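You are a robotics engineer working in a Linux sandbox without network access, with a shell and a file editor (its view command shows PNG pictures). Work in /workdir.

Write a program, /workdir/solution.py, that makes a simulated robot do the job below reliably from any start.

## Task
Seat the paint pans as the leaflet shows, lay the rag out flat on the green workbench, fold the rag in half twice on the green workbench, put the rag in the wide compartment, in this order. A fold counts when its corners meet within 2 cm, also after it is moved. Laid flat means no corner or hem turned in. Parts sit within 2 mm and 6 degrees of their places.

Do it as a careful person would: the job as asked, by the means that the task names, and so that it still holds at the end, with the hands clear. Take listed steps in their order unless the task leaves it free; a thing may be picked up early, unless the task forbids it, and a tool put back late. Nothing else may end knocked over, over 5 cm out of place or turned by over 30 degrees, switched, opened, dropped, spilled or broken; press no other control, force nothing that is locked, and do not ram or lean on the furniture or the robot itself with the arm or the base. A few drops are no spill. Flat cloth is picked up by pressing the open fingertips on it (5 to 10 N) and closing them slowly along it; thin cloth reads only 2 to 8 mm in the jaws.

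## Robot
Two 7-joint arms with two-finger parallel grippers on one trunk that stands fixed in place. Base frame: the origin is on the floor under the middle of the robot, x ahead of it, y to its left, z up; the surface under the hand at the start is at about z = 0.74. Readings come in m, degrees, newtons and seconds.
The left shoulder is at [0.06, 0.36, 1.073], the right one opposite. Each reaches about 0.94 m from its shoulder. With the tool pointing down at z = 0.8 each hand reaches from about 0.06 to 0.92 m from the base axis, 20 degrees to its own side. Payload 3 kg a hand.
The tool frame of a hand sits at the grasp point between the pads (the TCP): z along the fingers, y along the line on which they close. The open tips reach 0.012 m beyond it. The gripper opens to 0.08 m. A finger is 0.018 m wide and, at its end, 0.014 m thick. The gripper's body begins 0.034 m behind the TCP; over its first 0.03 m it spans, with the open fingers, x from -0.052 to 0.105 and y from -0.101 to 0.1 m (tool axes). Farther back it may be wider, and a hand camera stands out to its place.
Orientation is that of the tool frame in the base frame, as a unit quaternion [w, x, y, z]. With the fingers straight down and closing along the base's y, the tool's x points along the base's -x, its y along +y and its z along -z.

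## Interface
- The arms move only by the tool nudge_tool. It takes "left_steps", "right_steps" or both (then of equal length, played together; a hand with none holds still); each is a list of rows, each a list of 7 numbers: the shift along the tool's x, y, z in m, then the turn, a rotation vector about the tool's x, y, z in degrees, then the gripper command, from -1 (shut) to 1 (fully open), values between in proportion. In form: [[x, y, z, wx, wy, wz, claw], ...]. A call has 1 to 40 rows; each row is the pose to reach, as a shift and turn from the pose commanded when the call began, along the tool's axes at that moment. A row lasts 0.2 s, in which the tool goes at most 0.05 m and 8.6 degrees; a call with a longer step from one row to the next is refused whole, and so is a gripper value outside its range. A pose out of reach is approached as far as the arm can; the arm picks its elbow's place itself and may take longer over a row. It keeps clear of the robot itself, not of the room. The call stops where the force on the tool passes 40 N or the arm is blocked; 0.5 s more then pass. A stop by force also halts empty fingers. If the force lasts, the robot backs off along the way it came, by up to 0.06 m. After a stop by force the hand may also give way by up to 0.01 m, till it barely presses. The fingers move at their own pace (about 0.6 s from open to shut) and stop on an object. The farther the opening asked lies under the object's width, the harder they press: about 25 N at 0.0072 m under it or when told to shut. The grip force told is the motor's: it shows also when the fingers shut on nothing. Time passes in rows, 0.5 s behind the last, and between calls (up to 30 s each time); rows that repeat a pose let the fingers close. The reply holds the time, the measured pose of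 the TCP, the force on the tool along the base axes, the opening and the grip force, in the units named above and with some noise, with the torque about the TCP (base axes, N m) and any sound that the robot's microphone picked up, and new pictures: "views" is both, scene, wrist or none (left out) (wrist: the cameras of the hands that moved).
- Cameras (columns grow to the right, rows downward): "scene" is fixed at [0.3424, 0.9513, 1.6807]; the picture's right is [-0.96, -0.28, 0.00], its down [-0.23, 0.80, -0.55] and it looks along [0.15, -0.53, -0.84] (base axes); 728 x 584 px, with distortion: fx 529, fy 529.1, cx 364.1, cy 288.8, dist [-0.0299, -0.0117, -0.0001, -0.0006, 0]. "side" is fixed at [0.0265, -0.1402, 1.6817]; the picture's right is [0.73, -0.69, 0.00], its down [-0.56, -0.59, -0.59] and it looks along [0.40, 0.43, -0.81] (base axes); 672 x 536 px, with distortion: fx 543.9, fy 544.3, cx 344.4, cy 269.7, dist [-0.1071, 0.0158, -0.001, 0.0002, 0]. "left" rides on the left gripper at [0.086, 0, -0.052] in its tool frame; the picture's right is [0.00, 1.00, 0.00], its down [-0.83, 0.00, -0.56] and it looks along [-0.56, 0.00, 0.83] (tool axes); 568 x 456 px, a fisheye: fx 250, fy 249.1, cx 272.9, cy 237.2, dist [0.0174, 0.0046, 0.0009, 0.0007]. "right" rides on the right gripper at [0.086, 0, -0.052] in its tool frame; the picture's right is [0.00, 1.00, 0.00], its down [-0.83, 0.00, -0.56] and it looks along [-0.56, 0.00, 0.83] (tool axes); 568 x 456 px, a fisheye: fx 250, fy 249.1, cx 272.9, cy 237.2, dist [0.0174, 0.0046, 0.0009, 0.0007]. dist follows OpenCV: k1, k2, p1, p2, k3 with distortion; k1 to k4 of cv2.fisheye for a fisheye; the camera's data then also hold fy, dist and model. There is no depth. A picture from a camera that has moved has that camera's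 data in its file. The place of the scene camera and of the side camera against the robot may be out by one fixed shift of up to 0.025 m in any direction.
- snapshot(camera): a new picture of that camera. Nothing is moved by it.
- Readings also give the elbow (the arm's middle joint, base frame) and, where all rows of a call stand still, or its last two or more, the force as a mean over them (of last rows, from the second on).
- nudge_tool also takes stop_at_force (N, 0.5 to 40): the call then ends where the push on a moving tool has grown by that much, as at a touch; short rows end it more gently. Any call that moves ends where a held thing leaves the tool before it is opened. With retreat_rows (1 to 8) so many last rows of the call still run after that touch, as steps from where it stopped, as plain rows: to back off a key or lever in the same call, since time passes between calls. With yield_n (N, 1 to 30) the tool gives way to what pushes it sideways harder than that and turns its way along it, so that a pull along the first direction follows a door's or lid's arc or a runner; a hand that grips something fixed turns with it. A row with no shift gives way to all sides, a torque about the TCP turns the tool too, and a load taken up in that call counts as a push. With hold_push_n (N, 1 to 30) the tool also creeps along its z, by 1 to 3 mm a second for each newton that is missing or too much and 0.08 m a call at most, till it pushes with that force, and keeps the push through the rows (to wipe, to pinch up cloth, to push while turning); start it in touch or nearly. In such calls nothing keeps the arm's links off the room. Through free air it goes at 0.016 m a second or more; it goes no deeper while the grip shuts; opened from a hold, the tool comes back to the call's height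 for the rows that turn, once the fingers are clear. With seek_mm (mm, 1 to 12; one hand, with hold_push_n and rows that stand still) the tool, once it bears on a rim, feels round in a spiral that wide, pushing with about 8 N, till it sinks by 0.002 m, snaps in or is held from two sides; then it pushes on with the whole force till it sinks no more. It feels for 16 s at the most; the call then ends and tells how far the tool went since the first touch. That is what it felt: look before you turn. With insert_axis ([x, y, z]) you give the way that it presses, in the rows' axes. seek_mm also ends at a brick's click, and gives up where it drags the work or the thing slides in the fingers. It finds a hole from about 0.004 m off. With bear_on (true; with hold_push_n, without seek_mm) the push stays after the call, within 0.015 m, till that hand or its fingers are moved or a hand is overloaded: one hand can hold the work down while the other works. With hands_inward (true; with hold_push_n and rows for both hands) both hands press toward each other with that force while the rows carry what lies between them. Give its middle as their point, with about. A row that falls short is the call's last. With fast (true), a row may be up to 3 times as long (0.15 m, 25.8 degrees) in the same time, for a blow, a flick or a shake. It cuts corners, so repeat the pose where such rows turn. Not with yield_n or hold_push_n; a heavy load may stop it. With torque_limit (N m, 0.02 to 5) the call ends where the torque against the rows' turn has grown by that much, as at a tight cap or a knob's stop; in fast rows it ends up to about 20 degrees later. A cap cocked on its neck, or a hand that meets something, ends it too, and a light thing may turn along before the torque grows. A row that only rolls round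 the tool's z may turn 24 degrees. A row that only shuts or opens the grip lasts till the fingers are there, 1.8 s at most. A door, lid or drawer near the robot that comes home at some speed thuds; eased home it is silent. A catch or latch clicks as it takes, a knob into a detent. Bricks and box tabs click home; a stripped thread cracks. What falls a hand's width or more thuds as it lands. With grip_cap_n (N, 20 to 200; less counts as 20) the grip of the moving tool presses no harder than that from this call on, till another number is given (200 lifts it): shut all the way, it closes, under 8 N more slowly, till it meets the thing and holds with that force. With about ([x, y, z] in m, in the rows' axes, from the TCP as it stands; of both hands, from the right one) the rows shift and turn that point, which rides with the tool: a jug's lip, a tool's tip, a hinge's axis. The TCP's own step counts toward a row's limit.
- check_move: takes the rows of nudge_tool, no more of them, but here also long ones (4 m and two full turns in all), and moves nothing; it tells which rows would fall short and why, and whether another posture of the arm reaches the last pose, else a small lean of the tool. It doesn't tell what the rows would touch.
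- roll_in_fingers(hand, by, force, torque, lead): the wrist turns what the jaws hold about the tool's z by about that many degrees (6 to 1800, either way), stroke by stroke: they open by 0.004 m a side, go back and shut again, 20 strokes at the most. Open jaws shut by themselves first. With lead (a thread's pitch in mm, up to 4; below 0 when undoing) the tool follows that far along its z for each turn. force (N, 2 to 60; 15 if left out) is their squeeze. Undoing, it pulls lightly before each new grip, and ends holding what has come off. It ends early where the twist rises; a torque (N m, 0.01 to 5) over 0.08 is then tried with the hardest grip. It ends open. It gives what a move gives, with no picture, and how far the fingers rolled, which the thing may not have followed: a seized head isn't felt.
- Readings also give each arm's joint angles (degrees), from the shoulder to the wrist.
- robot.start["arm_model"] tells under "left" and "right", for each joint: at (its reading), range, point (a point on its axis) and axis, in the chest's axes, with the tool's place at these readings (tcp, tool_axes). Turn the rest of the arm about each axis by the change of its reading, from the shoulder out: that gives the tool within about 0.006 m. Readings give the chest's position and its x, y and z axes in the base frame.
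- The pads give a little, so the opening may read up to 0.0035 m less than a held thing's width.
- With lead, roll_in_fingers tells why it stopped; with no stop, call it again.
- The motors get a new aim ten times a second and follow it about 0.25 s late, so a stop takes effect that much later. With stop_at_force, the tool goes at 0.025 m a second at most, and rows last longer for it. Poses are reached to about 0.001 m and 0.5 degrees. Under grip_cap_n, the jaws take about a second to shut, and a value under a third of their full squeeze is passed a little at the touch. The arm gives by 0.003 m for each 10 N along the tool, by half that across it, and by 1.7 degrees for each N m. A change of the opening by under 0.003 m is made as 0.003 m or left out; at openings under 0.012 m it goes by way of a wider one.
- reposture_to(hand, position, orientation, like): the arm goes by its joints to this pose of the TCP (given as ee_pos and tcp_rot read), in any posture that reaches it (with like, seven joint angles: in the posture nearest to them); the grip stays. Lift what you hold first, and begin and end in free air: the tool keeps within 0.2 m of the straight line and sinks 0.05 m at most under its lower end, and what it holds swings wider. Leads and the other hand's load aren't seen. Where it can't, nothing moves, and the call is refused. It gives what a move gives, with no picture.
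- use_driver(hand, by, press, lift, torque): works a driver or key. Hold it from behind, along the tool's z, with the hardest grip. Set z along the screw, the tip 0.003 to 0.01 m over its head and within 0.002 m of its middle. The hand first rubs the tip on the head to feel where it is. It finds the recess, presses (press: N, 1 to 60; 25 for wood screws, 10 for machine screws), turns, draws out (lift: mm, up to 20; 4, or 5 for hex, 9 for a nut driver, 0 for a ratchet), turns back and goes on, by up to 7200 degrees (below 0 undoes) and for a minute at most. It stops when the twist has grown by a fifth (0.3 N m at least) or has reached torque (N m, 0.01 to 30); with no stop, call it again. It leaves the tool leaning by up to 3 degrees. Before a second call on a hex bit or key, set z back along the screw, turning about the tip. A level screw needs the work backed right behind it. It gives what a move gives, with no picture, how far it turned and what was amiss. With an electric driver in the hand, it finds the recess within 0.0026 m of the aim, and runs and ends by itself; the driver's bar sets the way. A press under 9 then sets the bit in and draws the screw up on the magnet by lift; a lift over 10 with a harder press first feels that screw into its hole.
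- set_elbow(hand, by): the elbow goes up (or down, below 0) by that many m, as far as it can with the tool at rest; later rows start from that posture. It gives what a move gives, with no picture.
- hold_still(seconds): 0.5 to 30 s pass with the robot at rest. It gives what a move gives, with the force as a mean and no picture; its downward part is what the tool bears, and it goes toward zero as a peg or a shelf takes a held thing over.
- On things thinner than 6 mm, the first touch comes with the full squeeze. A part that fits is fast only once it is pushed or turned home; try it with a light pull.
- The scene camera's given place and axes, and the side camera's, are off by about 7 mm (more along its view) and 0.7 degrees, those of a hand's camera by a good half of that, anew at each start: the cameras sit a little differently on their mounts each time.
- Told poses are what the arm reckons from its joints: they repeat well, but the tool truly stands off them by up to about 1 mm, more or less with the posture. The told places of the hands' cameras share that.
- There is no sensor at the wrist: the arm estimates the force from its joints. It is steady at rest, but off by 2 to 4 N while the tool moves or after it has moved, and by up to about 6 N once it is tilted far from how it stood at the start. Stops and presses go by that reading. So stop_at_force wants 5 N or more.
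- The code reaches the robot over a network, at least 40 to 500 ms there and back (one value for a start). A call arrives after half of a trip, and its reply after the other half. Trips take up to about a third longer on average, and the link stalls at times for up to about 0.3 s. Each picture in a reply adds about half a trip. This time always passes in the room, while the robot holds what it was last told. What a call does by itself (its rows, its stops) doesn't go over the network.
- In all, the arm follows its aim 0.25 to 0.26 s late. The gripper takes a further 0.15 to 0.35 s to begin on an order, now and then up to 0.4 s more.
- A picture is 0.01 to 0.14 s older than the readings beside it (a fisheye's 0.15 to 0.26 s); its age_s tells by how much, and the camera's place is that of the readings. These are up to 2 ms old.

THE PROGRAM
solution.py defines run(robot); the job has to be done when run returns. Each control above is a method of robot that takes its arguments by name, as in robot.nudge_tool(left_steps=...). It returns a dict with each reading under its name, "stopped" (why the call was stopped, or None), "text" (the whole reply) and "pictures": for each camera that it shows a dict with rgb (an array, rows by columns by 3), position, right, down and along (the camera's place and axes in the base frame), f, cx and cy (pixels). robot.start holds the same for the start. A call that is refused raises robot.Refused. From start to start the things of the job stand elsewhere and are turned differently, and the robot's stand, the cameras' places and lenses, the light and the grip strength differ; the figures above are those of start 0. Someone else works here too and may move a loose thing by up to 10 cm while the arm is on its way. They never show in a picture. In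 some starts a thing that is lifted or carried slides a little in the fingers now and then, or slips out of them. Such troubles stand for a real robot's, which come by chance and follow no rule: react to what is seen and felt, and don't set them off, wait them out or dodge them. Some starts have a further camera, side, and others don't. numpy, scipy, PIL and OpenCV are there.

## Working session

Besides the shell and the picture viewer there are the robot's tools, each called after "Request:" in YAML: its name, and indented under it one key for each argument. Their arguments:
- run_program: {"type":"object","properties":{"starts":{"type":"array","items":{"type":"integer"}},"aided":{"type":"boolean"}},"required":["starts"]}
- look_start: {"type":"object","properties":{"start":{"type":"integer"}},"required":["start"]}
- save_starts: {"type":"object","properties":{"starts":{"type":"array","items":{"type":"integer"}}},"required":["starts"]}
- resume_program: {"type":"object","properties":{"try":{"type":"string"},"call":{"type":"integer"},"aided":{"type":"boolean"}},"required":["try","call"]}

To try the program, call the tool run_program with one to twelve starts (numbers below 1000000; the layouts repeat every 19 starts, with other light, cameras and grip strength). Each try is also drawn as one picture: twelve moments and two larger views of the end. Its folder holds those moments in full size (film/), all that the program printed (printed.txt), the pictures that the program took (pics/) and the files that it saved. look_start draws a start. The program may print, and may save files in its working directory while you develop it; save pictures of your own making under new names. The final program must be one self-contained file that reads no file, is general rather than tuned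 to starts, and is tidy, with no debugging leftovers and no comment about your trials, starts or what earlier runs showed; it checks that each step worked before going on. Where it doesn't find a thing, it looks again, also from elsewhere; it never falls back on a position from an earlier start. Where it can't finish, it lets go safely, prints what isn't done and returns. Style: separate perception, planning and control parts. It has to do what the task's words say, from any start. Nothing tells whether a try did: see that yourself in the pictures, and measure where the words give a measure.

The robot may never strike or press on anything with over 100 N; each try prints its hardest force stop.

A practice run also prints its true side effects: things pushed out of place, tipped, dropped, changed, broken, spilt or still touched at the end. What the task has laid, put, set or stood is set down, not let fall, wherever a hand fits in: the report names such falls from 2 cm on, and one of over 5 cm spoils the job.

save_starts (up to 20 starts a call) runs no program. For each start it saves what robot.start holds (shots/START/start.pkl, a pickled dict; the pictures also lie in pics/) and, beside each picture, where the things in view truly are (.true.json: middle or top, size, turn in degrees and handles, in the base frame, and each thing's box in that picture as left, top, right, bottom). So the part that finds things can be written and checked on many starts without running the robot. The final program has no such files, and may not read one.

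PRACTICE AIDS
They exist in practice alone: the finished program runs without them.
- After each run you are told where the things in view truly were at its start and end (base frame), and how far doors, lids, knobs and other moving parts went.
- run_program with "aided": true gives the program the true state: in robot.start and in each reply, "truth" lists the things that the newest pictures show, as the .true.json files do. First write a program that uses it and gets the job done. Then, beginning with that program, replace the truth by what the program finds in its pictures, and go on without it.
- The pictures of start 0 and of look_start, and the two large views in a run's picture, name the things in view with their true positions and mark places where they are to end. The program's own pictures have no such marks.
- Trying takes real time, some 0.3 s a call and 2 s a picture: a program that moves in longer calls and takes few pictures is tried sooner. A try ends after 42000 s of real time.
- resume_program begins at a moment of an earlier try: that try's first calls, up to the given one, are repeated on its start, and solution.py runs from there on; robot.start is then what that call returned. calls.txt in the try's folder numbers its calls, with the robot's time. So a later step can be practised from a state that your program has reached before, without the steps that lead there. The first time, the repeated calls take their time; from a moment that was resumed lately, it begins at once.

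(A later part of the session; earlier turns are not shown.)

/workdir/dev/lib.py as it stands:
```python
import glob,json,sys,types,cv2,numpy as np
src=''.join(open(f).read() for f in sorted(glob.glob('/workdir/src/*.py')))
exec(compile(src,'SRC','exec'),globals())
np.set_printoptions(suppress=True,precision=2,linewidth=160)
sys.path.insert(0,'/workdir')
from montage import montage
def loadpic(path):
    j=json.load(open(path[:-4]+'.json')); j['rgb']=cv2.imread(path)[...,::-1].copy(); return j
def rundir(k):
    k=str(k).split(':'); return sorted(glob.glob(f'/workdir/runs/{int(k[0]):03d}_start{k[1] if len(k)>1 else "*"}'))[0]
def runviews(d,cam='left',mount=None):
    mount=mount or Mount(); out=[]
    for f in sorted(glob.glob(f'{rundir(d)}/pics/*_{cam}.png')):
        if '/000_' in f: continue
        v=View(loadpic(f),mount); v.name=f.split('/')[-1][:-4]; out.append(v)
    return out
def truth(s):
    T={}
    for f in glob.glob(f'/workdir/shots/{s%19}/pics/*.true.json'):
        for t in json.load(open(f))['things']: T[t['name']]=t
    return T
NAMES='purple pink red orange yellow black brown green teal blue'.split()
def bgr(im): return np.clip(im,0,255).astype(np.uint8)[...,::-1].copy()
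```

Request:
run_program:
  starts: [128,129,130,131,132,133,134,135,136,137,138,139]
  aided: false

```text
start 128: the program ran to its end; ended at 2003 s after 840 calls; force stops 0; side effects: none; picture: runs/086_start128/film.png
truly, at the start (base frame, m): yellow paint pan middle [0.351, 0.71, 0.756], turned 91.0 degrees; orange paint pan middle [0.293, 0.787, 0.756], turned -102.0 degrees; red paint pan middle [0.358, 0.577, 0.756], turned 90.0 degrees; pink paint pan middle [0.295, 0.484, 0.756], turned 2.0 degrees; purple paint pan middle [0.259, 0.86, 0.753], turned 108.0 degrees; blue paint pan middle [0.358, 0.484, 0.756], turned 3.0 degrees; teal paint pan middle [0.358, 0.648, 0.756], turned -3.0 degrees; green paint pan middle [0.258, 0.567, 0.753], turned 57.0 degrees; brown paint pan middle [0.295, 0.73, 0.756], turned 0.0 degrees; black paint pan middle [0.368, 0.83, 0.756], turned 96.0 degrees; rag middle [0.469, 0.101, 0.763], its own corners [[0.512, 0.124, 0.741], [0.423, 0.209, 0.752], [0.482, 0.105, 0.788], [0.483, -0.026, 0.741]], 25% lying open; green workbench top [0.657, 0.618, 0.74], turned 90.0 degrees; wide compartment top [0.527, 0.742, 0.755], turned 90.0 degrees; paint board middle [0.465, 0.648, 0.75], turned -90.0 degrees; sketch box middle [0.527, 0.648, 0.761], turned -90.0 degrees
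truly, at the end (base frame, m): yellow paint pan middle [0.588, 0.596, 0.762], turned 89.0 degrees; orange paint pan middle [0.588, 0.562, 0.762], turned -90.0 degrees; red paint pan middle [0.587, 0.528, 0.762], turned 90.0 degrees; pink paint pan middle [0.587, 0.495, 0.762], turned -90.0 degrees; purple paint pan middle [0.587, 0.46, 0.762], turned 90.0 degrees; blue paint pan middle [0.486, 0.597, 0.762], turned -90.0 degrees; teal paint pan middle [0.486, 0.562, 0.762], turned -91.0 degrees; green paint pan middle [0.485, 0.528, 0.762], turned -90.0 degrees; brown paint pan middle [0.485, 0.494, 0.762], turned -90.0 degrees; black paint pan middle [0.485, 0.461, 0.762], turned -89.0 degrees; rag middle [0.537, 0.746, 0.759], its own corners [[0.452, 0.799, 0.777], [0.456, 0.808, 0.756], [0.455, 0.808, 0.757], [0.451, 0.801, 0.764]], 27% lying open; green workbench top [0.657, 0.618, 0.74], turned 90.0 degrees; wide compartment top [0.533, 0.739, 0.755], turned 90.0 degrees; paint board middle [0.465, 0.648, 0.75], turned -90.0 degrees; sketch box middle [0.532, 0.645, 0.761], turned -90.0 degrees; paint leaflet middle [0.798, 0.593, 0.873], turned -89.0 degrees
Setback: a corner stands up that the second fold would tuck in.
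Setback: the corners of the folded rag do not meet.
Setback: a corner stands up that the second fold would tuck in.
The pans are seated, and the rag lies folded in the wide compartment.

start 129: the program ran to its end; ended at 1564 s after 682 calls; force stops 0; side effects: none; picture: runs/086_start129/film.png
truly, at the start (base frame, m): yellow paint pan middle [0.405, 0.65, 0.756], turned 143.0 degrees; orange paint pan middle [0.345, 0.548, 0.756], turned 3.0 degrees; red paint pan middle [0.408, 0.466, 0.756], turned 0.0 degrees; pink paint pan middle [0.345, 0.384, 0.756], turned 2.0 degrees; purple paint pan middle [0.312, 0.725, 0.754], turned -93.0 degrees; blue paint pan middle [0.408, 0.384, 0.756], turned 3.0 degrees; teal paint pan middle [0.408, 0.58, 0.756], turned -31.0 degrees; green paint pan middle [0.306, 0.457, 0.752], turned -164.0 degrees; brown paint pan middle [0.345, 0.63, 0.756], turned 0.0 degrees; black paint pan middle [0.403, 0.737, 0.756], turned -3.0 degrees; rag middle [0.481, 0.051, 0.769], its own corners [[0.526, 0.065, 0.741], [0.455, 0.143, 0.757], [0.552, 0.076, 0.775], [0.469, -0.073, 0.741]], 19% lying open; green workbench top [0.707, 0.518, 0.74], turned 90.0 degrees; wide compartment top [0.577, 0.642, 0.755], turned 90.0 degrees; paint board middle [0.515, 0.548, 0.75], turned -90.0 degrees; sketch box middle [0.577, 0.548, 0.761], turned -90.0 degrees
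truly, at the end (base frame, m): yellow paint pan middle [0.634, 0.498, 0.762], turned 90.0 degrees; orange paint pan middle [0.634, 0.465, 0.762], turned -89.0 degrees; red paint pan middle [0.634, 0.43, 0.762], turned -90.0 degrees; pink paint pan middle [0.635, 0.397, 0.762], turned -89.0 degrees; purple paint pan middle [0.634, 0.363, 0.762], turned -90.0 degrees; blue paint pan middle [0.531, 0.499, 0.762], turned -90.0 degrees; teal paint pan middle [0.531, 0.465, 0.762], turned -90.0 degrees; green paint pan middle [0.532, 0.431, 0.762], turned 89.0 degrees; brown paint pan middle [0.532, 0.397, 0.762], turned -90.0 degrees; black paint pan middle [0.533, 0.362, 0.762], turned -90.0 degrees; rag middle [0.581, 0.648, 0.759], its own corners [[0.5, 0.706, 0.768], [0.503, 0.715, 0.76], [0.503, 0.715, 0.761], [0.497, 0.708, 0.759]], 26% lying open; green workbench top [0.707, 0.518, 0.74], turned 90.0 degrees; wide compartment top [0.577, 0.641, 0.755], turned 90.0 degrees; paint board middle [0.515, 0.548, 0.75], turned -90.0 degrees; sketch box middle [0.578, 0.548, 0.761], turned -90.0 degrees
Setback: the rag is in the compartment, but its corners do not meet.
The pans are seated, and the rag lies folded in the wide compartment.

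start 130: the program ran to its end; ended at 1240 s after 516 calls; force stops 0; side effects: none; picture: runs/086_start130/film.png
truly, at the start (base frame, m): yellow paint pan middle [0.408, 0.73, 0.756], turned 1.0 degrees; orange paint pan middle [0.309, 0.629, 0.753], turned 67.0 degrees; red paint pan middle [0.408, 0.566, 0.756], turned 0.0 degrees; pink paint pan middle [0.345, 0.484, 0.756], turned 2.0 degrees; purple paint pan middle [0.343, 0.825, 0.756], turned 126.0 degrees; blue paint pan middle [0.411, 0.507, 0.756], turned 82.0 degrees; teal paint pan middle [0.408, 0.648, 0.756], turned -3.0 degrees; green paint pan middle [0.345, 0.566, 0.756], turned -1.0 degrees; brown paint pan middle [0.361, 0.691, 0.756], turned 176.0 degrees; black paint pan middle [0.408, 0.812, 0.756], turned -2.0 degrees; rag middle [0.52, 0.155, 0.767], its own corners [[0.57, 0.168, 0.751], [0.513, 0.259, 0.742], [0.578, 0.207, 0.774], [0.569, 0.047, 0.742]], 20% lying open; green workbench top [0.707, 0.618, 0.74], turned 90.0 degrees; wide compartment top [0.577, 0.742, 0.755], turned 90.0 degrees; paint board middle [0.515, 0.648, 0.75], turned -90.0 degrees; sketch box middle [0.577, 0.648, 0.761], turned -90.0 degrees
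truly, at the end (base frame, m): yellow paint pan middle [0.633, 0.599, 0.762], turned -90.0 degrees; orange paint pan middle [0.632, 0.565, 0.762], turned -90.0 degrees; red paint pan middle [0.633, 0.531, 0.762], turned -90.0 degrees; pink paint pan middle [0.634, 0.498, 0.762], turned -90.0 degrees; purple paint pan middle [0.634, 0.463, 0.762], turned 90.0 degrees; blue paint pan middle [0.531, 0.599, 0.762], turned 90.0 degrees; teal paint pan middle [0.532, 0.566, 0.762], turned -90.0 degrees; green paint pan middle [0.531, 0.531, 0.762], turned -90.0 degrees; brown paint pan middle [0.531, 0.497, 0.762], turned 90.0 degrees; black paint pan middle [0.532, 0.463, 0.762], turned -90.0 degrees; rag middle [0.584, 0.748, 0.759], its own corners [[0.507, 0.814, 0.762], [0.506, 0.814, 0.76], [0.505, 0.814, 0.767], [0.501, 0.809, 0.766]], 26% lying open; green workbench top [0.707, 0.618, 0.74], turned 90.0 degrees; wide compartment top [0.577, 0.742, 0.755], turned 90.0 degrees; paint board middle [0.515, 0.648, 0.75], turned -90.0 degrees; sketch box middle [0.577, 0.648, 0.761], turned -90.0 degrees
Setback: the corners of the folded rag do not meet.
The pans are seated, and the rag lies folded in the wide compartment.

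start 131: the program ran to its end; ended at 6787 s after 2583 calls; force stops 0; side effects: none; picture: runs/086_start131/film.png
truly, at the start (base frame, m): yellow paint pan middle [0.458, 0.68, 0.756], turned 1.0 degrees; orange paint pan middle [0.395, 0.598, 0.756], turned 3.0 degrees; red paint pan middle [0.458, 0.516, 0.756], turned 0.0 degrees; pink paint pan middle [0.365, 0.439, 0.755], turned 68.0 degrees; purple paint pan middle [0.405, 0.795, 0.756], turned 77.0 degrees; blue paint pan middle [0.458, 0.434, 0.756], turned 3.0 degrees; teal paint pan middle [0.458, 0.598, 0.756], turned -3.0 degrees; green paint pan middle [0.36, 0.519, 0.752], turned 180.0 degrees; brown paint pan middle [0.361, 0.705, 0.753], turned -27.0 degrees; black paint pan middle [0.458, 0.762, 0.756], turned -2.0 degrees; rag middle [0.51, 0.124, 0.768], its own corners [[0.561, 0.139, 0.743], [0.503, 0.202, 0.76], [0.581, 0.139, 0.794], [0.533, 0.0, 0.741]], 21% lying open; green workbench top [0.757, 0.568, 0.74], turned 90.0 degrees; wide compartment top [0.627, 0.691, 0.755], turned 90.0 degrees; paint board middle [0.565, 0.598, 0.75], turned -90.0 degrees; sketch box middle [0.627, 0.598, 0.761], turned -90.0 degrees
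truly, at the end (base frame, m): yellow paint pan middle [0.683, 0.548, 0.762], turned -91.0 degrees; orange paint pan middle [0.682, 0.514, 0.762], turned -91.0 degrees; red paint pan middle [0.682, 0.48, 0.762], turned -92.0 degrees; pink paint pan middle [0.682, 0.446, 0.762], turned -91.0 degrees; purple paint pan middle [0.681, 0.413, 0.762], turned -91.0 degrees; blue paint pan middle [0.581, 0.55, 0.762], turned -91.0 degrees; teal paint pan middle [0.581, 0.516, 0.762], turned -91.0 degrees; green paint pan middle [0.581, 0.483, 0.762], turned 89.0 degrees; brown paint pan middle [0.579, 0.448, 0.762], turned -91.0 degrees; black paint pan middle [0.579, 0.414, 0.762], turned -91.0 degrees; rag middle [0.555, 0.073, 0.743], its own corners [[0.442, -0.087, 0.741], [0.393, 0.214, 0.747], [0.699, 0.219, 0.757], [0.716, -0.071, 0.741]], 89% lying open; green workbench top [0.757, 0.568, 0.74], turned 90.0 degrees; wide compartment top [0.63, 0.692, 0.755], turned 89.0 degrees
Setback: a corner stands up that the second fold would tuck in.
Setback: the second fold is not true.
Not done: the rag does not lie flat.

start 132: the program ran to its end; ended at 1035 s after 487 calls; force stops 1, the hardest at 42 N; side effects: none; picture: runs/086_start132/film.png
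truly, at the start (base frame, m): yellow paint pan middle [0.358, 0.68, 0.756], turned 1.0 degrees; orange paint pan middle [0.295, 0.598, 0.756], turned 3.0 degrees; red paint pan middle [0.358, 0.516, 0.756], turned 0.0 degrees; pink paint pan middle [0.295, 0.434, 0.756], turned 2.0 degrees; purple paint pan middle [0.261, 0.807, 0.753], turned -10.0 degrees; blue paint pan middle [0.358, 0.434, 0.756], turned 3.0 degrees; teal paint pan middle [0.358, 0.598, 0.756], turned -3.0 degrees; green paint pan middle [0.291, 0.53, 0.756], turned 87.0 degrees; brown paint pan middle [0.303, 0.707, 0.756], turned -21.0 degrees; black paint pan middle [0.331, 0.807, 0.756], turned 47.0 degrees; rag middle [0.442, 0.09, 0.762], its own corners [[0.488, 0.096, 0.741], [0.459, 0.203, 0.749], [0.449, 0.103, 0.786], [0.429, -0.042, 0.741]], 26% lying open; green workbench top [0.657, 0.568, 0.74], turned 90.0 degrees; wide compartment top [0.527, 0.692, 0.755], turned 90.0 degrees; paint board middle [0.465, 0.598, 0.75], turned -90.0 degrees; sketch box middle [0.527, 0.598, 0.761], turned -90.0 degrees
truly, at the end (base frame, m): yellow paint pan middle [0.582, 0.548, 0.762], turned -90.0 degrees; orange paint pan middle [0.583, 0.514, 0.762], turned -90.0 degrees; red paint pan middle [0.582, 0.48, 0.762], turned -90.0 degrees; pink paint pan middle [0.582, 0.447, 0.762], turned -90.0 degrees; purple paint pan middle [0.582, 0.412, 0.762], turned -90.0 degrees; blue paint pan middle [0.48, 0.549, 0.762], turned -91.0 degrees; teal paint pan middle [0.48, 0.514, 0.762], turned -90.0 degrees; green paint pan middle [0.48, 0.481, 0.762], turned 91.0 degrees; brown paint pan middle [0.48, 0.446, 0.762], turned -90.0 degrees; black paint pan middle [0.481, 0.412, 0.762], turned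 -90.0 degrees; rag middle [0.53, 0.686, 0.759], its own corners [[0.443, 0.755, 0.761], [0.456, 0.741, 0.756], [0.453, 0.739, 0.757], [0.443, 0.764, 0.756]], 29% lying open; green workbench top [0.657, 0.568, 0.74], turned 90.0 degrees; wide compartment top [0.526, 0.691, 0.755], turned 90.0 degrees; paint board middle [0.465, 0.598, 0.75], turned -90.0 degrees; sketch box middle [0.526, 0.598, 0.761], turned -90.0 degrees; paint leaflet middle [0.785, 0.545, 0.873], turned -89.0 degrees
Setback: a corner stands up that the second fold would tuck in.
The pans are seated, and the rag lies folded in the wide compartment.

start 133: the program ran to its end; ended at 1038 s after 481 calls; force stops 0; side effects: none; picture: runs/086_start133/film.png
truly, at the start (base frame, m): yellow paint pan middle [0.408, 0.63, 0.756], turned 1.0 degrees; orange paint pan middle [0.345, 0.548, 0.756], turned 3.0 degrees; red paint pan middle [0.401, 0.475, 0.756], turned 6.0 degrees; pink paint pan middle [0.329, 0.401, 0.756], turned 2.0 degrees; purple paint pan middle [0.328, 0.757, 0.756], turned 31.0 degrees; blue paint pan middle [0.397, 0.383, 0.756], turned 150.0 degrees; teal paint pan middle [0.408, 0.548, 0.756], turned -3.0 degrees; green paint pan middle [0.321, 0.486, 0.756], turned 91.0 degrees; brown paint pan middle [0.306, 0.652, 0.751], turned -179.0 degrees; black paint pan middle [0.417, 0.722, 0.756], turned -11.0 degrees; rag middle [0.475, 0.019, 0.766], its own corners [[0.517, 0.039, 0.741], [0.443, 0.127, 0.742], [0.529, 0.08, 0.78], [0.473, -0.075, 0.741]], 19% lying open; green workbench top [0.707, 0.518, 0.74], turned 90.0 degrees; wide compartment top [0.577, 0.642, 0.755], turned 90.0 degrees; paint board middle [0.515, 0.548, 0.75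], turned -90.0 degrees; sketch box middle [0.577, 0.548, 0.761], turned -90.0 degrees
truly, at the end (base frame, m): yellow paint pan middle [0.63, 0.497, 0.762], turned -89.0 degrees; orange paint pan middle [0.63, 0.463, 0.762], turned -89.0 degrees; red paint pan middle [0.631, 0.429, 0.762], turned -89.0 degrees; pink paint pan middle [0.631, 0.395, 0.762], turned -89.0 degrees; purple paint pan middle [0.632, 0.362, 0.762], turned -88.0 degrees; blue paint pan middle [0.527, 0.496, 0.762], turned 91.0 degrees; teal paint pan middle [0.528, 0.462, 0.762], turned -89.0 degrees; green paint pan middle [0.529, 0.428, 0.762], turned 91.0 degrees; brown paint pan middle [0.529, 0.394, 0.762], turned 91.0 degrees; black paint pan middle [0.53, 0.36, 0.762], turned -89.0 degrees; rag middle [0.573, 0.642, 0.761], its own corners [[0.491, 0.708, 0.762], [0.498, 0.715, 0.759], [0.497, 0.712, 0.756], [0.491, 0.698, 0.761]], 26% lying open; green workbench top [0.707, 0.518, 0.74], turned 90.0 degrees; wide compartment top [0.572, 0.639, 0.755], turned 91.0 degrees; paint board middle [0.515, 0.548, 0.75], turned -90.0 degrees; sketch box middle [0.573, 0.546, 0.761], turned -89.0 degrees
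Setback: the first fold is not true.
The pans are seated, and the rag lies folded in the wide compartment.

start 134: the program ran to its end; ended at 1148 s after 566 calls; force stops 0; side effects: none; picture: runs/086_start134/film.png
truly, at the start (base frame, m): yellow paint pan middle [0.408, 0.63, 0.756], turned 1.0 degrees; orange paint pan middle [0.33, 0.54, 0.756], turned 36.0 degrees; red paint pan middle [0.408, 0.466, 0.756], turned 0.0 degrees; pink paint pan middle [0.315, 0.387, 0.755], turned 90.0 degrees; purple paint pan middle [0.321, 0.699, 0.756], turned -43.0 degrees; blue paint pan middle [0.408, 0.384, 0.756], turned 3.0 degrees; teal paint pan middle [0.408, 0.548, 0.756], turned -3.0 degrees; green paint pan middle [0.345, 0.466, 0.756], turned -1.0 degrees; brown paint pan middle [0.345, 0.63, 0.756], turned 0.0 degrees; black paint pan middle [0.377, 0.76, 0.756], turned 108.0 degrees; rag middle [0.515, 0.011, 0.767], its own corners [[0.563, 0.024, 0.741], [0.497, 0.104, 0.741], [0.566, 0.063, 0.797], [0.497, -0.11, 0.741]], 21% lying open; green workbench top [0.707, 0.518, 0.74], turned 90.0 degrees; wide compartment top [0.577, 0.641, 0.755], turned 90.0 degrees; paint board middle [0.515, 0.548, 0.75], turned -90.0 degrees; sketch box middle [0.577, 0.548, 0.761], turned -90.0 degrees
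truly, at the end (base frame, m): yellow paint pan middle [0.632, 0.498, 0.762], turned -90.0 degrees; orange paint pan middle [0.633, 0.464, 0.762], turned -90.0 degrees; red paint pan middle [0.633, 0.431, 0.762], turned -90.0 degrees; pink paint pan middle [0.632, 0.396, 0.762], turned -90.0 degrees; purple paint pan middle [0.632, 0.363, 0.762], turned -90.0 degrees; blue paint pan middle [0.532, 0.5, 0.762], turned -90.0 degrees; teal paint pan middle [0.53, 0.464, 0.762], turned -90.0 degrees; green paint pan middle [0.531, 0.431, 0.762], turned -90.0 degrees; brown paint pan middle [0.53, 0.396, 0.762], turned -90.0 degrees; black paint pan middle [0.531, 0.362, 0.762], turned 90.0 degrees; rag middle [0.579, 0.649, 0.759], its own corners [[0.501, 0.712, 0.757], [0.494, 0.706, 0.77], [0.491, 0.713, 0.761], [0.498, 0.712, 0.759]], 27% lying open; green workbench top [0.707, 0.518, 0.74], turned 90.0 degrees; wide compartment top [0.577, 0.641, 0.755], turned 90.0 degrees; paint board middle [0.515, 0.548, 0.75], turned -90.0 degrees; sketch box middle [0.577, 0.548, 0.761], turned -90.0 degrees; paint leaflet middle [0.828, 0.502, 0.873], turned -92.0 degrees
The pans are seated, and the rag lies folded in the wide compartment.

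start 135: the program ran to its end; ended at 1246 s after 574 calls; force stops 0; side effects: none; picture: runs/086_start135/film.png
truly, at the start (base frame, m): yellow paint pan middle [0.408, 0.63, 0.756], turned 1.0 degrees; orange paint pan middle [0.317, 0.537, 0.755], turned -81.0 degrees; red paint pan middle [0.415, 0.492, 0.756], turned 101.0 degrees; pink paint pan middle [0.312, 0.392, 0.754], turned -71.0 degrees; purple paint pan middle [0.308, 0.742, 0.753], turned -102.0 degrees; blue paint pan middle [0.408, 0.384, 0.756], turned 3.0 degrees; teal paint pan middle [0.408, 0.548, 0.756], turned -3.0 degrees; green paint pan middle [0.323, 0.456, 0.756], turned 42.0 degrees; brown paint pan middle [0.321, 0.612, 0.756], turned -33.0 degrees; black paint pan middle [0.408, 0.712, 0.756], turned -2.0 degrees; rag middle [0.469, 0.021, 0.766], its own corners [[0.504, 0.051, 0.754], [0.444, 0.113, 0.758], [0.506, 0.076, 0.799], [0.457, -0.073, 0.741]], 20% lying open; green workbench top [0.707, 0.518, 0.74], turned 90.0 degrees; wide compartment top [0.577, 0.641, 0.755], turned 90.0 degrees; paint board middle [0.515, 0.548, 0.75], turned -90.0 degrees; sketch box middle [0.577, 0.548, 0.761], turned -90.0 degrees
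truly, at the end (base frame, m): yellow paint pan middle [0.636, 0.493, 0.762], turned -92.0 degrees; orange paint pan middle [0.635, 0.459, 0.762], turned 88.0 degrees; red paint pan middle [0.634, 0.425, 0.762], turned -92.0 degrees; pink paint pan middle [0.633, 0.391, 0.762], turned 88.0 degrees; purple paint pan middle [0.632, 0.357, 0.762], turned -92.0 degrees; blue paint pan middle [0.534, 0.496, 0.762], turned -92.0 degrees; teal paint pan middle [0.533, 0.463, 0.762], turned -91.0 degrees; green paint pan middle [0.532, 0.428, 0.762], turned -92.0 degrees; brown paint pan middle [0.531, 0.394, 0.762], turned -92.0 degrees; black paint pan middle [0.531, 0.36, 0.762], turned -92.0 degrees; rag middle [0.585, 0.643, 0.759], its own corners [[0.518, 0.716, 0.767], [0.51, 0.716, 0.758], [0.509, 0.715, 0.757], [0.506, 0.714, 0.756]], 26% lying open; green workbench top [0.707, 0.518, 0.74], turned 90.0 degrees; wide compartment top [0.585, 0.637, 0.755], turned 88.0 degrees; paint board middle [0.515, 0.548, 0.75], turned -90.0 degrees; sketch box middle [0.582, 0.544, 0.761], turned -92.0 degrees; paint leaflet middle [0.846, 0.477, 0.873], turned -92.0 degrees
Setback: the rag does not lie folded in the compartment.
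The pans are seated, and the rag lies folded in the wide compartment.

start 136: the program ran to its end; ended at 1392 s after 573 calls; force stops 0; side effects: none; picture: runs/086_start136/film.png
truly, at the start (base frame, m): yellow paint pan middle [0.358, 0.63, 0.756], turned 1.0 degrees; orange paint pan middle [0.261, 0.528, 0.754], turned 137.0 degrees; red paint pan middle [0.358, 0.466, 0.756], turned 0.0 degrees; pink paint pan middle [0.258, 0.408, 0.751], turned -179.0 degrees; purple paint pan middle [0.279, 0.675, 0.756], turned 11.0 degrees; blue paint pan middle [0.319, 0.38, 0.756], turned -174.0 degrees; teal paint pan middle [0.346, 0.535, 0.756], turned 19.0 degrees; green paint pan middle [0.295, 0.466, 0.756], turned -1.0 degrees; brown paint pan middle [0.284, 0.591, 0.756], turned 123.0 degrees; black paint pan middle [0.37, 0.746, 0.756], turned -3.0 degrees; rag middle [0.409, 0.066, 0.765], its own corners [[0.459, 0.087, 0.744], [0.407, 0.179, 0.741], [0.473, 0.113, 0.772], [0.418, -0.047, 0.741]], 20% lying open; green workbench top [0.657, 0.518, 0.74], turned 90.0 degrees; wide compartment top [0.527, 0.642, 0.755], turned 90.0 degrees
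truly, at the end (base frame, m): yellow paint pan middle [0.584, 0.499, 0.762], turned -90.0 degrees; orange paint pan middle [0.583, 0.465, 0.762], turned -90.0 degrees; red paint pan middle [0.584, 0.431, 0.762], turned -90.0 degrees; pink paint pan middle [0.583, 0.397, 0.762], turned 90.0 degrees; purple paint pan middle [0.583, 0.363, 0.762], turned -90.0 degrees; blue paint pan middle [0.481, 0.499, 0.762], turned 91.0 degrees; teal paint pan middle [0.481, 0.466, 0.762], turned -90.0 degrees; green paint pan middle [0.482, 0.431, 0.762], turned -90.0 degrees; brown paint pan middle [0.482, 0.397, 0.762], turned 90.0 degrees; black paint pan middle [0.481, 0.363, 0.762], turned -90.0 degrees; rag middle [0.533, 0.646, 0.759], its own corners [[0.453, 0.708, 0.766], [0.451, 0.713, 0.766], [0.451, 0.712, 0.759], [0.454, 0.713, 0.756]], 27% lying open; green workbench top [0.657, 0.518, 0.74], turned 90.0 degrees; wide compartment top [0.527, 0.642, 0.755], turned 90.0 degrees; paint board middle [0.465, 0.548, 0.75], turned -90.0 degrees; sketch box middle [0.527, 0.548, 0.761], turned -90.0 degrees
Setback: the rag is in the compartment, but its corners do not meet.
Setback: a corner stands up that the second fold would tuck in.
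The pans are seated, and the rag lies folded in the wide compartment.

start 137: the program ran to its end; ended at 697 s after 356 calls; force stops 0; side effects: none; picture: runs/086_start137/film.png
truly, at the start (base frame, m): yellow paint pan middle [0.408, 0.63, 0.756], turned 1.0 degrees; orange paint pan middle [0.306, 0.555, 0.752], turned -150.0 degrees; red paint pan middle [0.408, 0.466, 0.756], turned 0.0 degrees; pink paint pan middle [0.345, 0.384, 0.756], turned 2.0 degrees; purple paint pan middle [0.343, 0.74, 0.756], turned 60.0 degrees; blue paint pan middle [0.408, 0.384, 0.756], turned 3.0 degrees; teal paint pan middle [0.408, 0.548, 0.756], turned -3.0 degrees; green paint pan middle [0.323, 0.48, 0.756], turned 124.0 degrees; brown paint pan middle [0.324, 0.663, 0.756], turned -89.0 degrees; black paint pan middle [0.408, 0.712, 0.756], turned -2.0 degrees; rag middle [0.551, 0.077, 0.766], its own corners [[0.604, 0.087, 0.749], [0.542, 0.174, 0.745], [0.617, 0.123, 0.774], [0.56, -0.044, 0.742]], 19% lying open; green workbench top [0.707, 0.518, 0.74], turned 90.0 degrees; wide compartment top [0.577, 0.641, 0.755], turned 90.0 degrees; paint board middle [0.515, 0.548, 0.75], turned -90.0 degrees; sketch box middle [0.577, 0.548, 0.761], turned -90.0 degrees
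truly, at the end (base frame, m): yellow paint pan middle [0.636, 0.497, 0.762], turned -90.0 degrees; orange paint pan middle [0.636, 0.463, 0.762], turned 89.0 degrees; red paint pan middle [0.636, 0.43, 0.762], turned -91.0 degrees; pink paint pan middle [0.635, 0.395, 0.762], turned -91.0 degrees; purple paint pan middle [0.635, 0.361, 0.762], turned -91.0 degrees; blue paint pan middle [0.535, 0.499, 0.762], turned -91.0 degrees; teal paint pan middle [0.534, 0.465, 0.762], turned -90.0 degrees; green paint pan middle [0.533, 0.431, 0.762], turned 89.0 degrees; brown paint pan middle [0.533, 0.396, 0.762], turned -91.0 degrees; black paint pan middle [0.532, 0.362, 0.762], turned -91.0 degrees; rag middle [0.585, 0.648, 0.759], its own corners [[0.503, 0.707, 0.758], [0.506, 0.717, 0.756], [0.505, 0.715, 0.76], [0.503, 0.713, 0.759]], 26% lying open; green workbench top [0.707, 0.518, 0.74], turned 90.0 degrees; wide compartment top [0.582, 0.641, 0.755], turned 89.0 degrees; paint board middle [0.515, 0.548, 0.75], turned -90.0 degrees; sketch box middle [0.581, 0.547, 0.761], turned -91.0 degrees; paint leaflet middle [0.854, 0.445, 0.873], turned -96.0 degrees
The pans are seated, and the rag lies folded in the wide compartment.

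start 138: the program ran to its end; ended at 3386 s after 1388 calls; force stops 0; side effects: none; picture: runs/086_start138/film.png
truly, at the start (base frame, m): yellow paint pan middle [0.408, 0.73, 0.756], turned 1.0 degrees; orange paint pan middle [0.361, 0.651, 0.756], turned -3.0 degrees; red paint pan middle [0.408, 0.566, 0.756], turned 0.0 degrees; pink paint pan middle [0.307, 0.489, 0.753], turned 128.0 degrees; purple paint pan middle [0.335, 0.851, 0.756], turned -179.0 degrees; blue paint pan middle [0.408, 0.484, 0.756], turned 3.0 degrees; teal paint pan middle [0.408, 0.648, 0.756], turned -3.0 degrees; green paint pan middle [0.345, 0.566, 0.756], turned -1.0 degrees; brown paint pan middle [0.311, 0.763, 0.753], turned -22.0 degrees; black paint pan middle [0.409, 0.859, 0.756], turned -35.0 degrees; rag middle [0.544, 0.139, 0.765], its own corners [[0.593, 0.138, 0.741], [0.554, 0.255, 0.754], [0.568, 0.145, 0.792], [0.53, 0.005, 0.741]], 23% lying open; green workbench top [0.707, 0.618, 0.74], turned 90.0 degrees; wide compartment top [0.577, 0.742, 0.755], turned 90.0 degrees; paint board middle [0.515, 0.648, 0.75], turned -90.0 degrees; sketch box middle [0.577, 0.648, 0.761], turned -90.0 degrees
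truly, at the end (base frame, m): yellow paint pan middle [0.638, 0.599, 0.762], turned -90.0 degrees; orange paint pan middle [0.637, 0.566, 0.762], turned -90.0 degrees; red paint pan middle [0.637, 0.532, 0.762], turned -90.0 degrees; pink paint pan middle [0.637, 0.498, 0.762], turned -90.0 degrees; purple paint pan middle [0.638, 0.464, 0.762], turned 90.0 degrees; blue paint pan middle [0.535, 0.6, 0.762], turned -90.0 degrees; teal paint pan middle [0.536, 0.566, 0.762], turned -90.0 degrees; green paint pan middle [0.535, 0.532, 0.762], turned -90.0 degrees; brown paint pan middle [0.536, 0.498, 0.762], turned -90.0 degrees; black paint pan middle [0.535, 0.463, 0.762], turned 90.0 degrees; rag middle [0.587, 0.745, 0.759], its own corners [[0.505, 0.811, 0.76], [0.503, 0.81, 0.762], [0.504, 0.803, 0.77], [0.507, 0.814, 0.759]], 26% lying open; green workbench top [0.707, 0.618, 0.74], turned 90.0 degrees; wide compartment top [0.582, 0.742, 0.755], turned 90.0 degrees; paint board middle [0.515, 0.648, 0.75], turned -90.0 degrees; sketch box middle [0.582, 0.649, 0.761], turned -90.0 degrees
Setback: a corner stands up that the second fold would tuck in.
Setback: the rag does not lie folded in the compartment.
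Setback: the first fold is not true.
The pans are seated, and the rag lies folded in the wide compartment.

start 139: the program ran to its end; ended at 2210 s after 880 calls; force stops 0; side effects: none; picture: runs/086_start139/film.png
truly, at the start (base frame, m): yellow paint pan middle [0.408, 0.652, 0.756], turned -118.0 degrees; orange paint pan middle [0.345, 0.572, 0.756], turned -91.0 degrees; red paint pan middle [0.408, 0.466, 0.756], turned 0.0 degrees; pink paint pan middle [0.345, 0.384, 0.756], turned 2.0 degrees; purple paint pan middle [0.333, 0.75, 0.756], turned 93.0 degrees; blue paint pan middle [0.408, 0.384, 0.756], turned 3.0 degrees; teal paint pan middle [0.408, 0.548, 0.756], turned -3.0 degrees; green paint pan middle [0.307, 0.502, 0.753], turned -48.0 degrees; brown paint pan middle [0.342, 0.646, 0.756], turned 174.0 degrees; black paint pan middle [0.408, 0.712, 0.756], turned -2.0 degrees; rag middle [0.539, 0.048, 0.765], its own corners [[0.583, 0.067, 0.741], [0.523, 0.141, 0.741], [0.597, 0.085, 0.788], [0.565, -0.075, 0.742]], 20% lying open; green workbench top [0.707, 0.518, 0.74], turned 90.0 degrees; wide compartment top [0.577, 0.641, 0.755], turned 90.0 degrees; paint board middle [0.515, 0.548, 0.75], turned -90.0 degrees; sketch box middle [0.577, 0.548, 0.761], turned -90.0 degrees
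truly, at the end (base frame, m): yellow paint pan middle [0.632, 0.498, 0.762], turned 90.0 degrees; orange paint pan middle [0.633, 0.464, 0.762], turned -90.0 degrees; red paint pan middle [0.632, 0.43, 0.762], turned -90.0 degrees; pink paint pan middle [0.632, 0.396, 0.762], turned -90.0 degrees; purple paint pan middle [0.633, 0.362, 0.762], turned 90.0 degrees; blue paint pan middle [0.53, 0.498, 0.762], turned -90.0 degrees; teal paint pan middle [0.531, 0.464, 0.762], turned -90.0 degrees; green paint pan middle [0.531, 0.43, 0.762], turned 90.0 degrees; brown paint pan middle [0.53, 0.396, 0.762], turned 90.0 degrees; black paint pan middle [0.53, 0.362, 0.762], turned -90.0 degrees; rag middle [0.582, 0.646, 0.759], its own corners [[0.498, 0.709, 0.759], [0.5, 0.707, 0.766], [0.502, 0.712, 0.765], [0.502, 0.711, 0.756]], 26% lying open; green workbench top [0.707, 0.518, 0.74], turned 90.0 degrees; wide compartment top [0.577, 0.641, 0.755], turned 90.0 degrees; paint board middle [0.515, 0.548, 0.75], turned -90.0 degrees; sketch box middle [0.577, 0.547, 0.761], turned -90.0 degrees; paint leaflet middle [0.841, 0.523, 0.873], turned -93.0 degrees
Setback: the corners of the folded rag do not meet.
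Setback: the rag is in the compartment, but its corners do not meet.
Setback: the corners of the folded rag do not meet.
The pans are seated, and the rag lies folded in the wide compartment.
```

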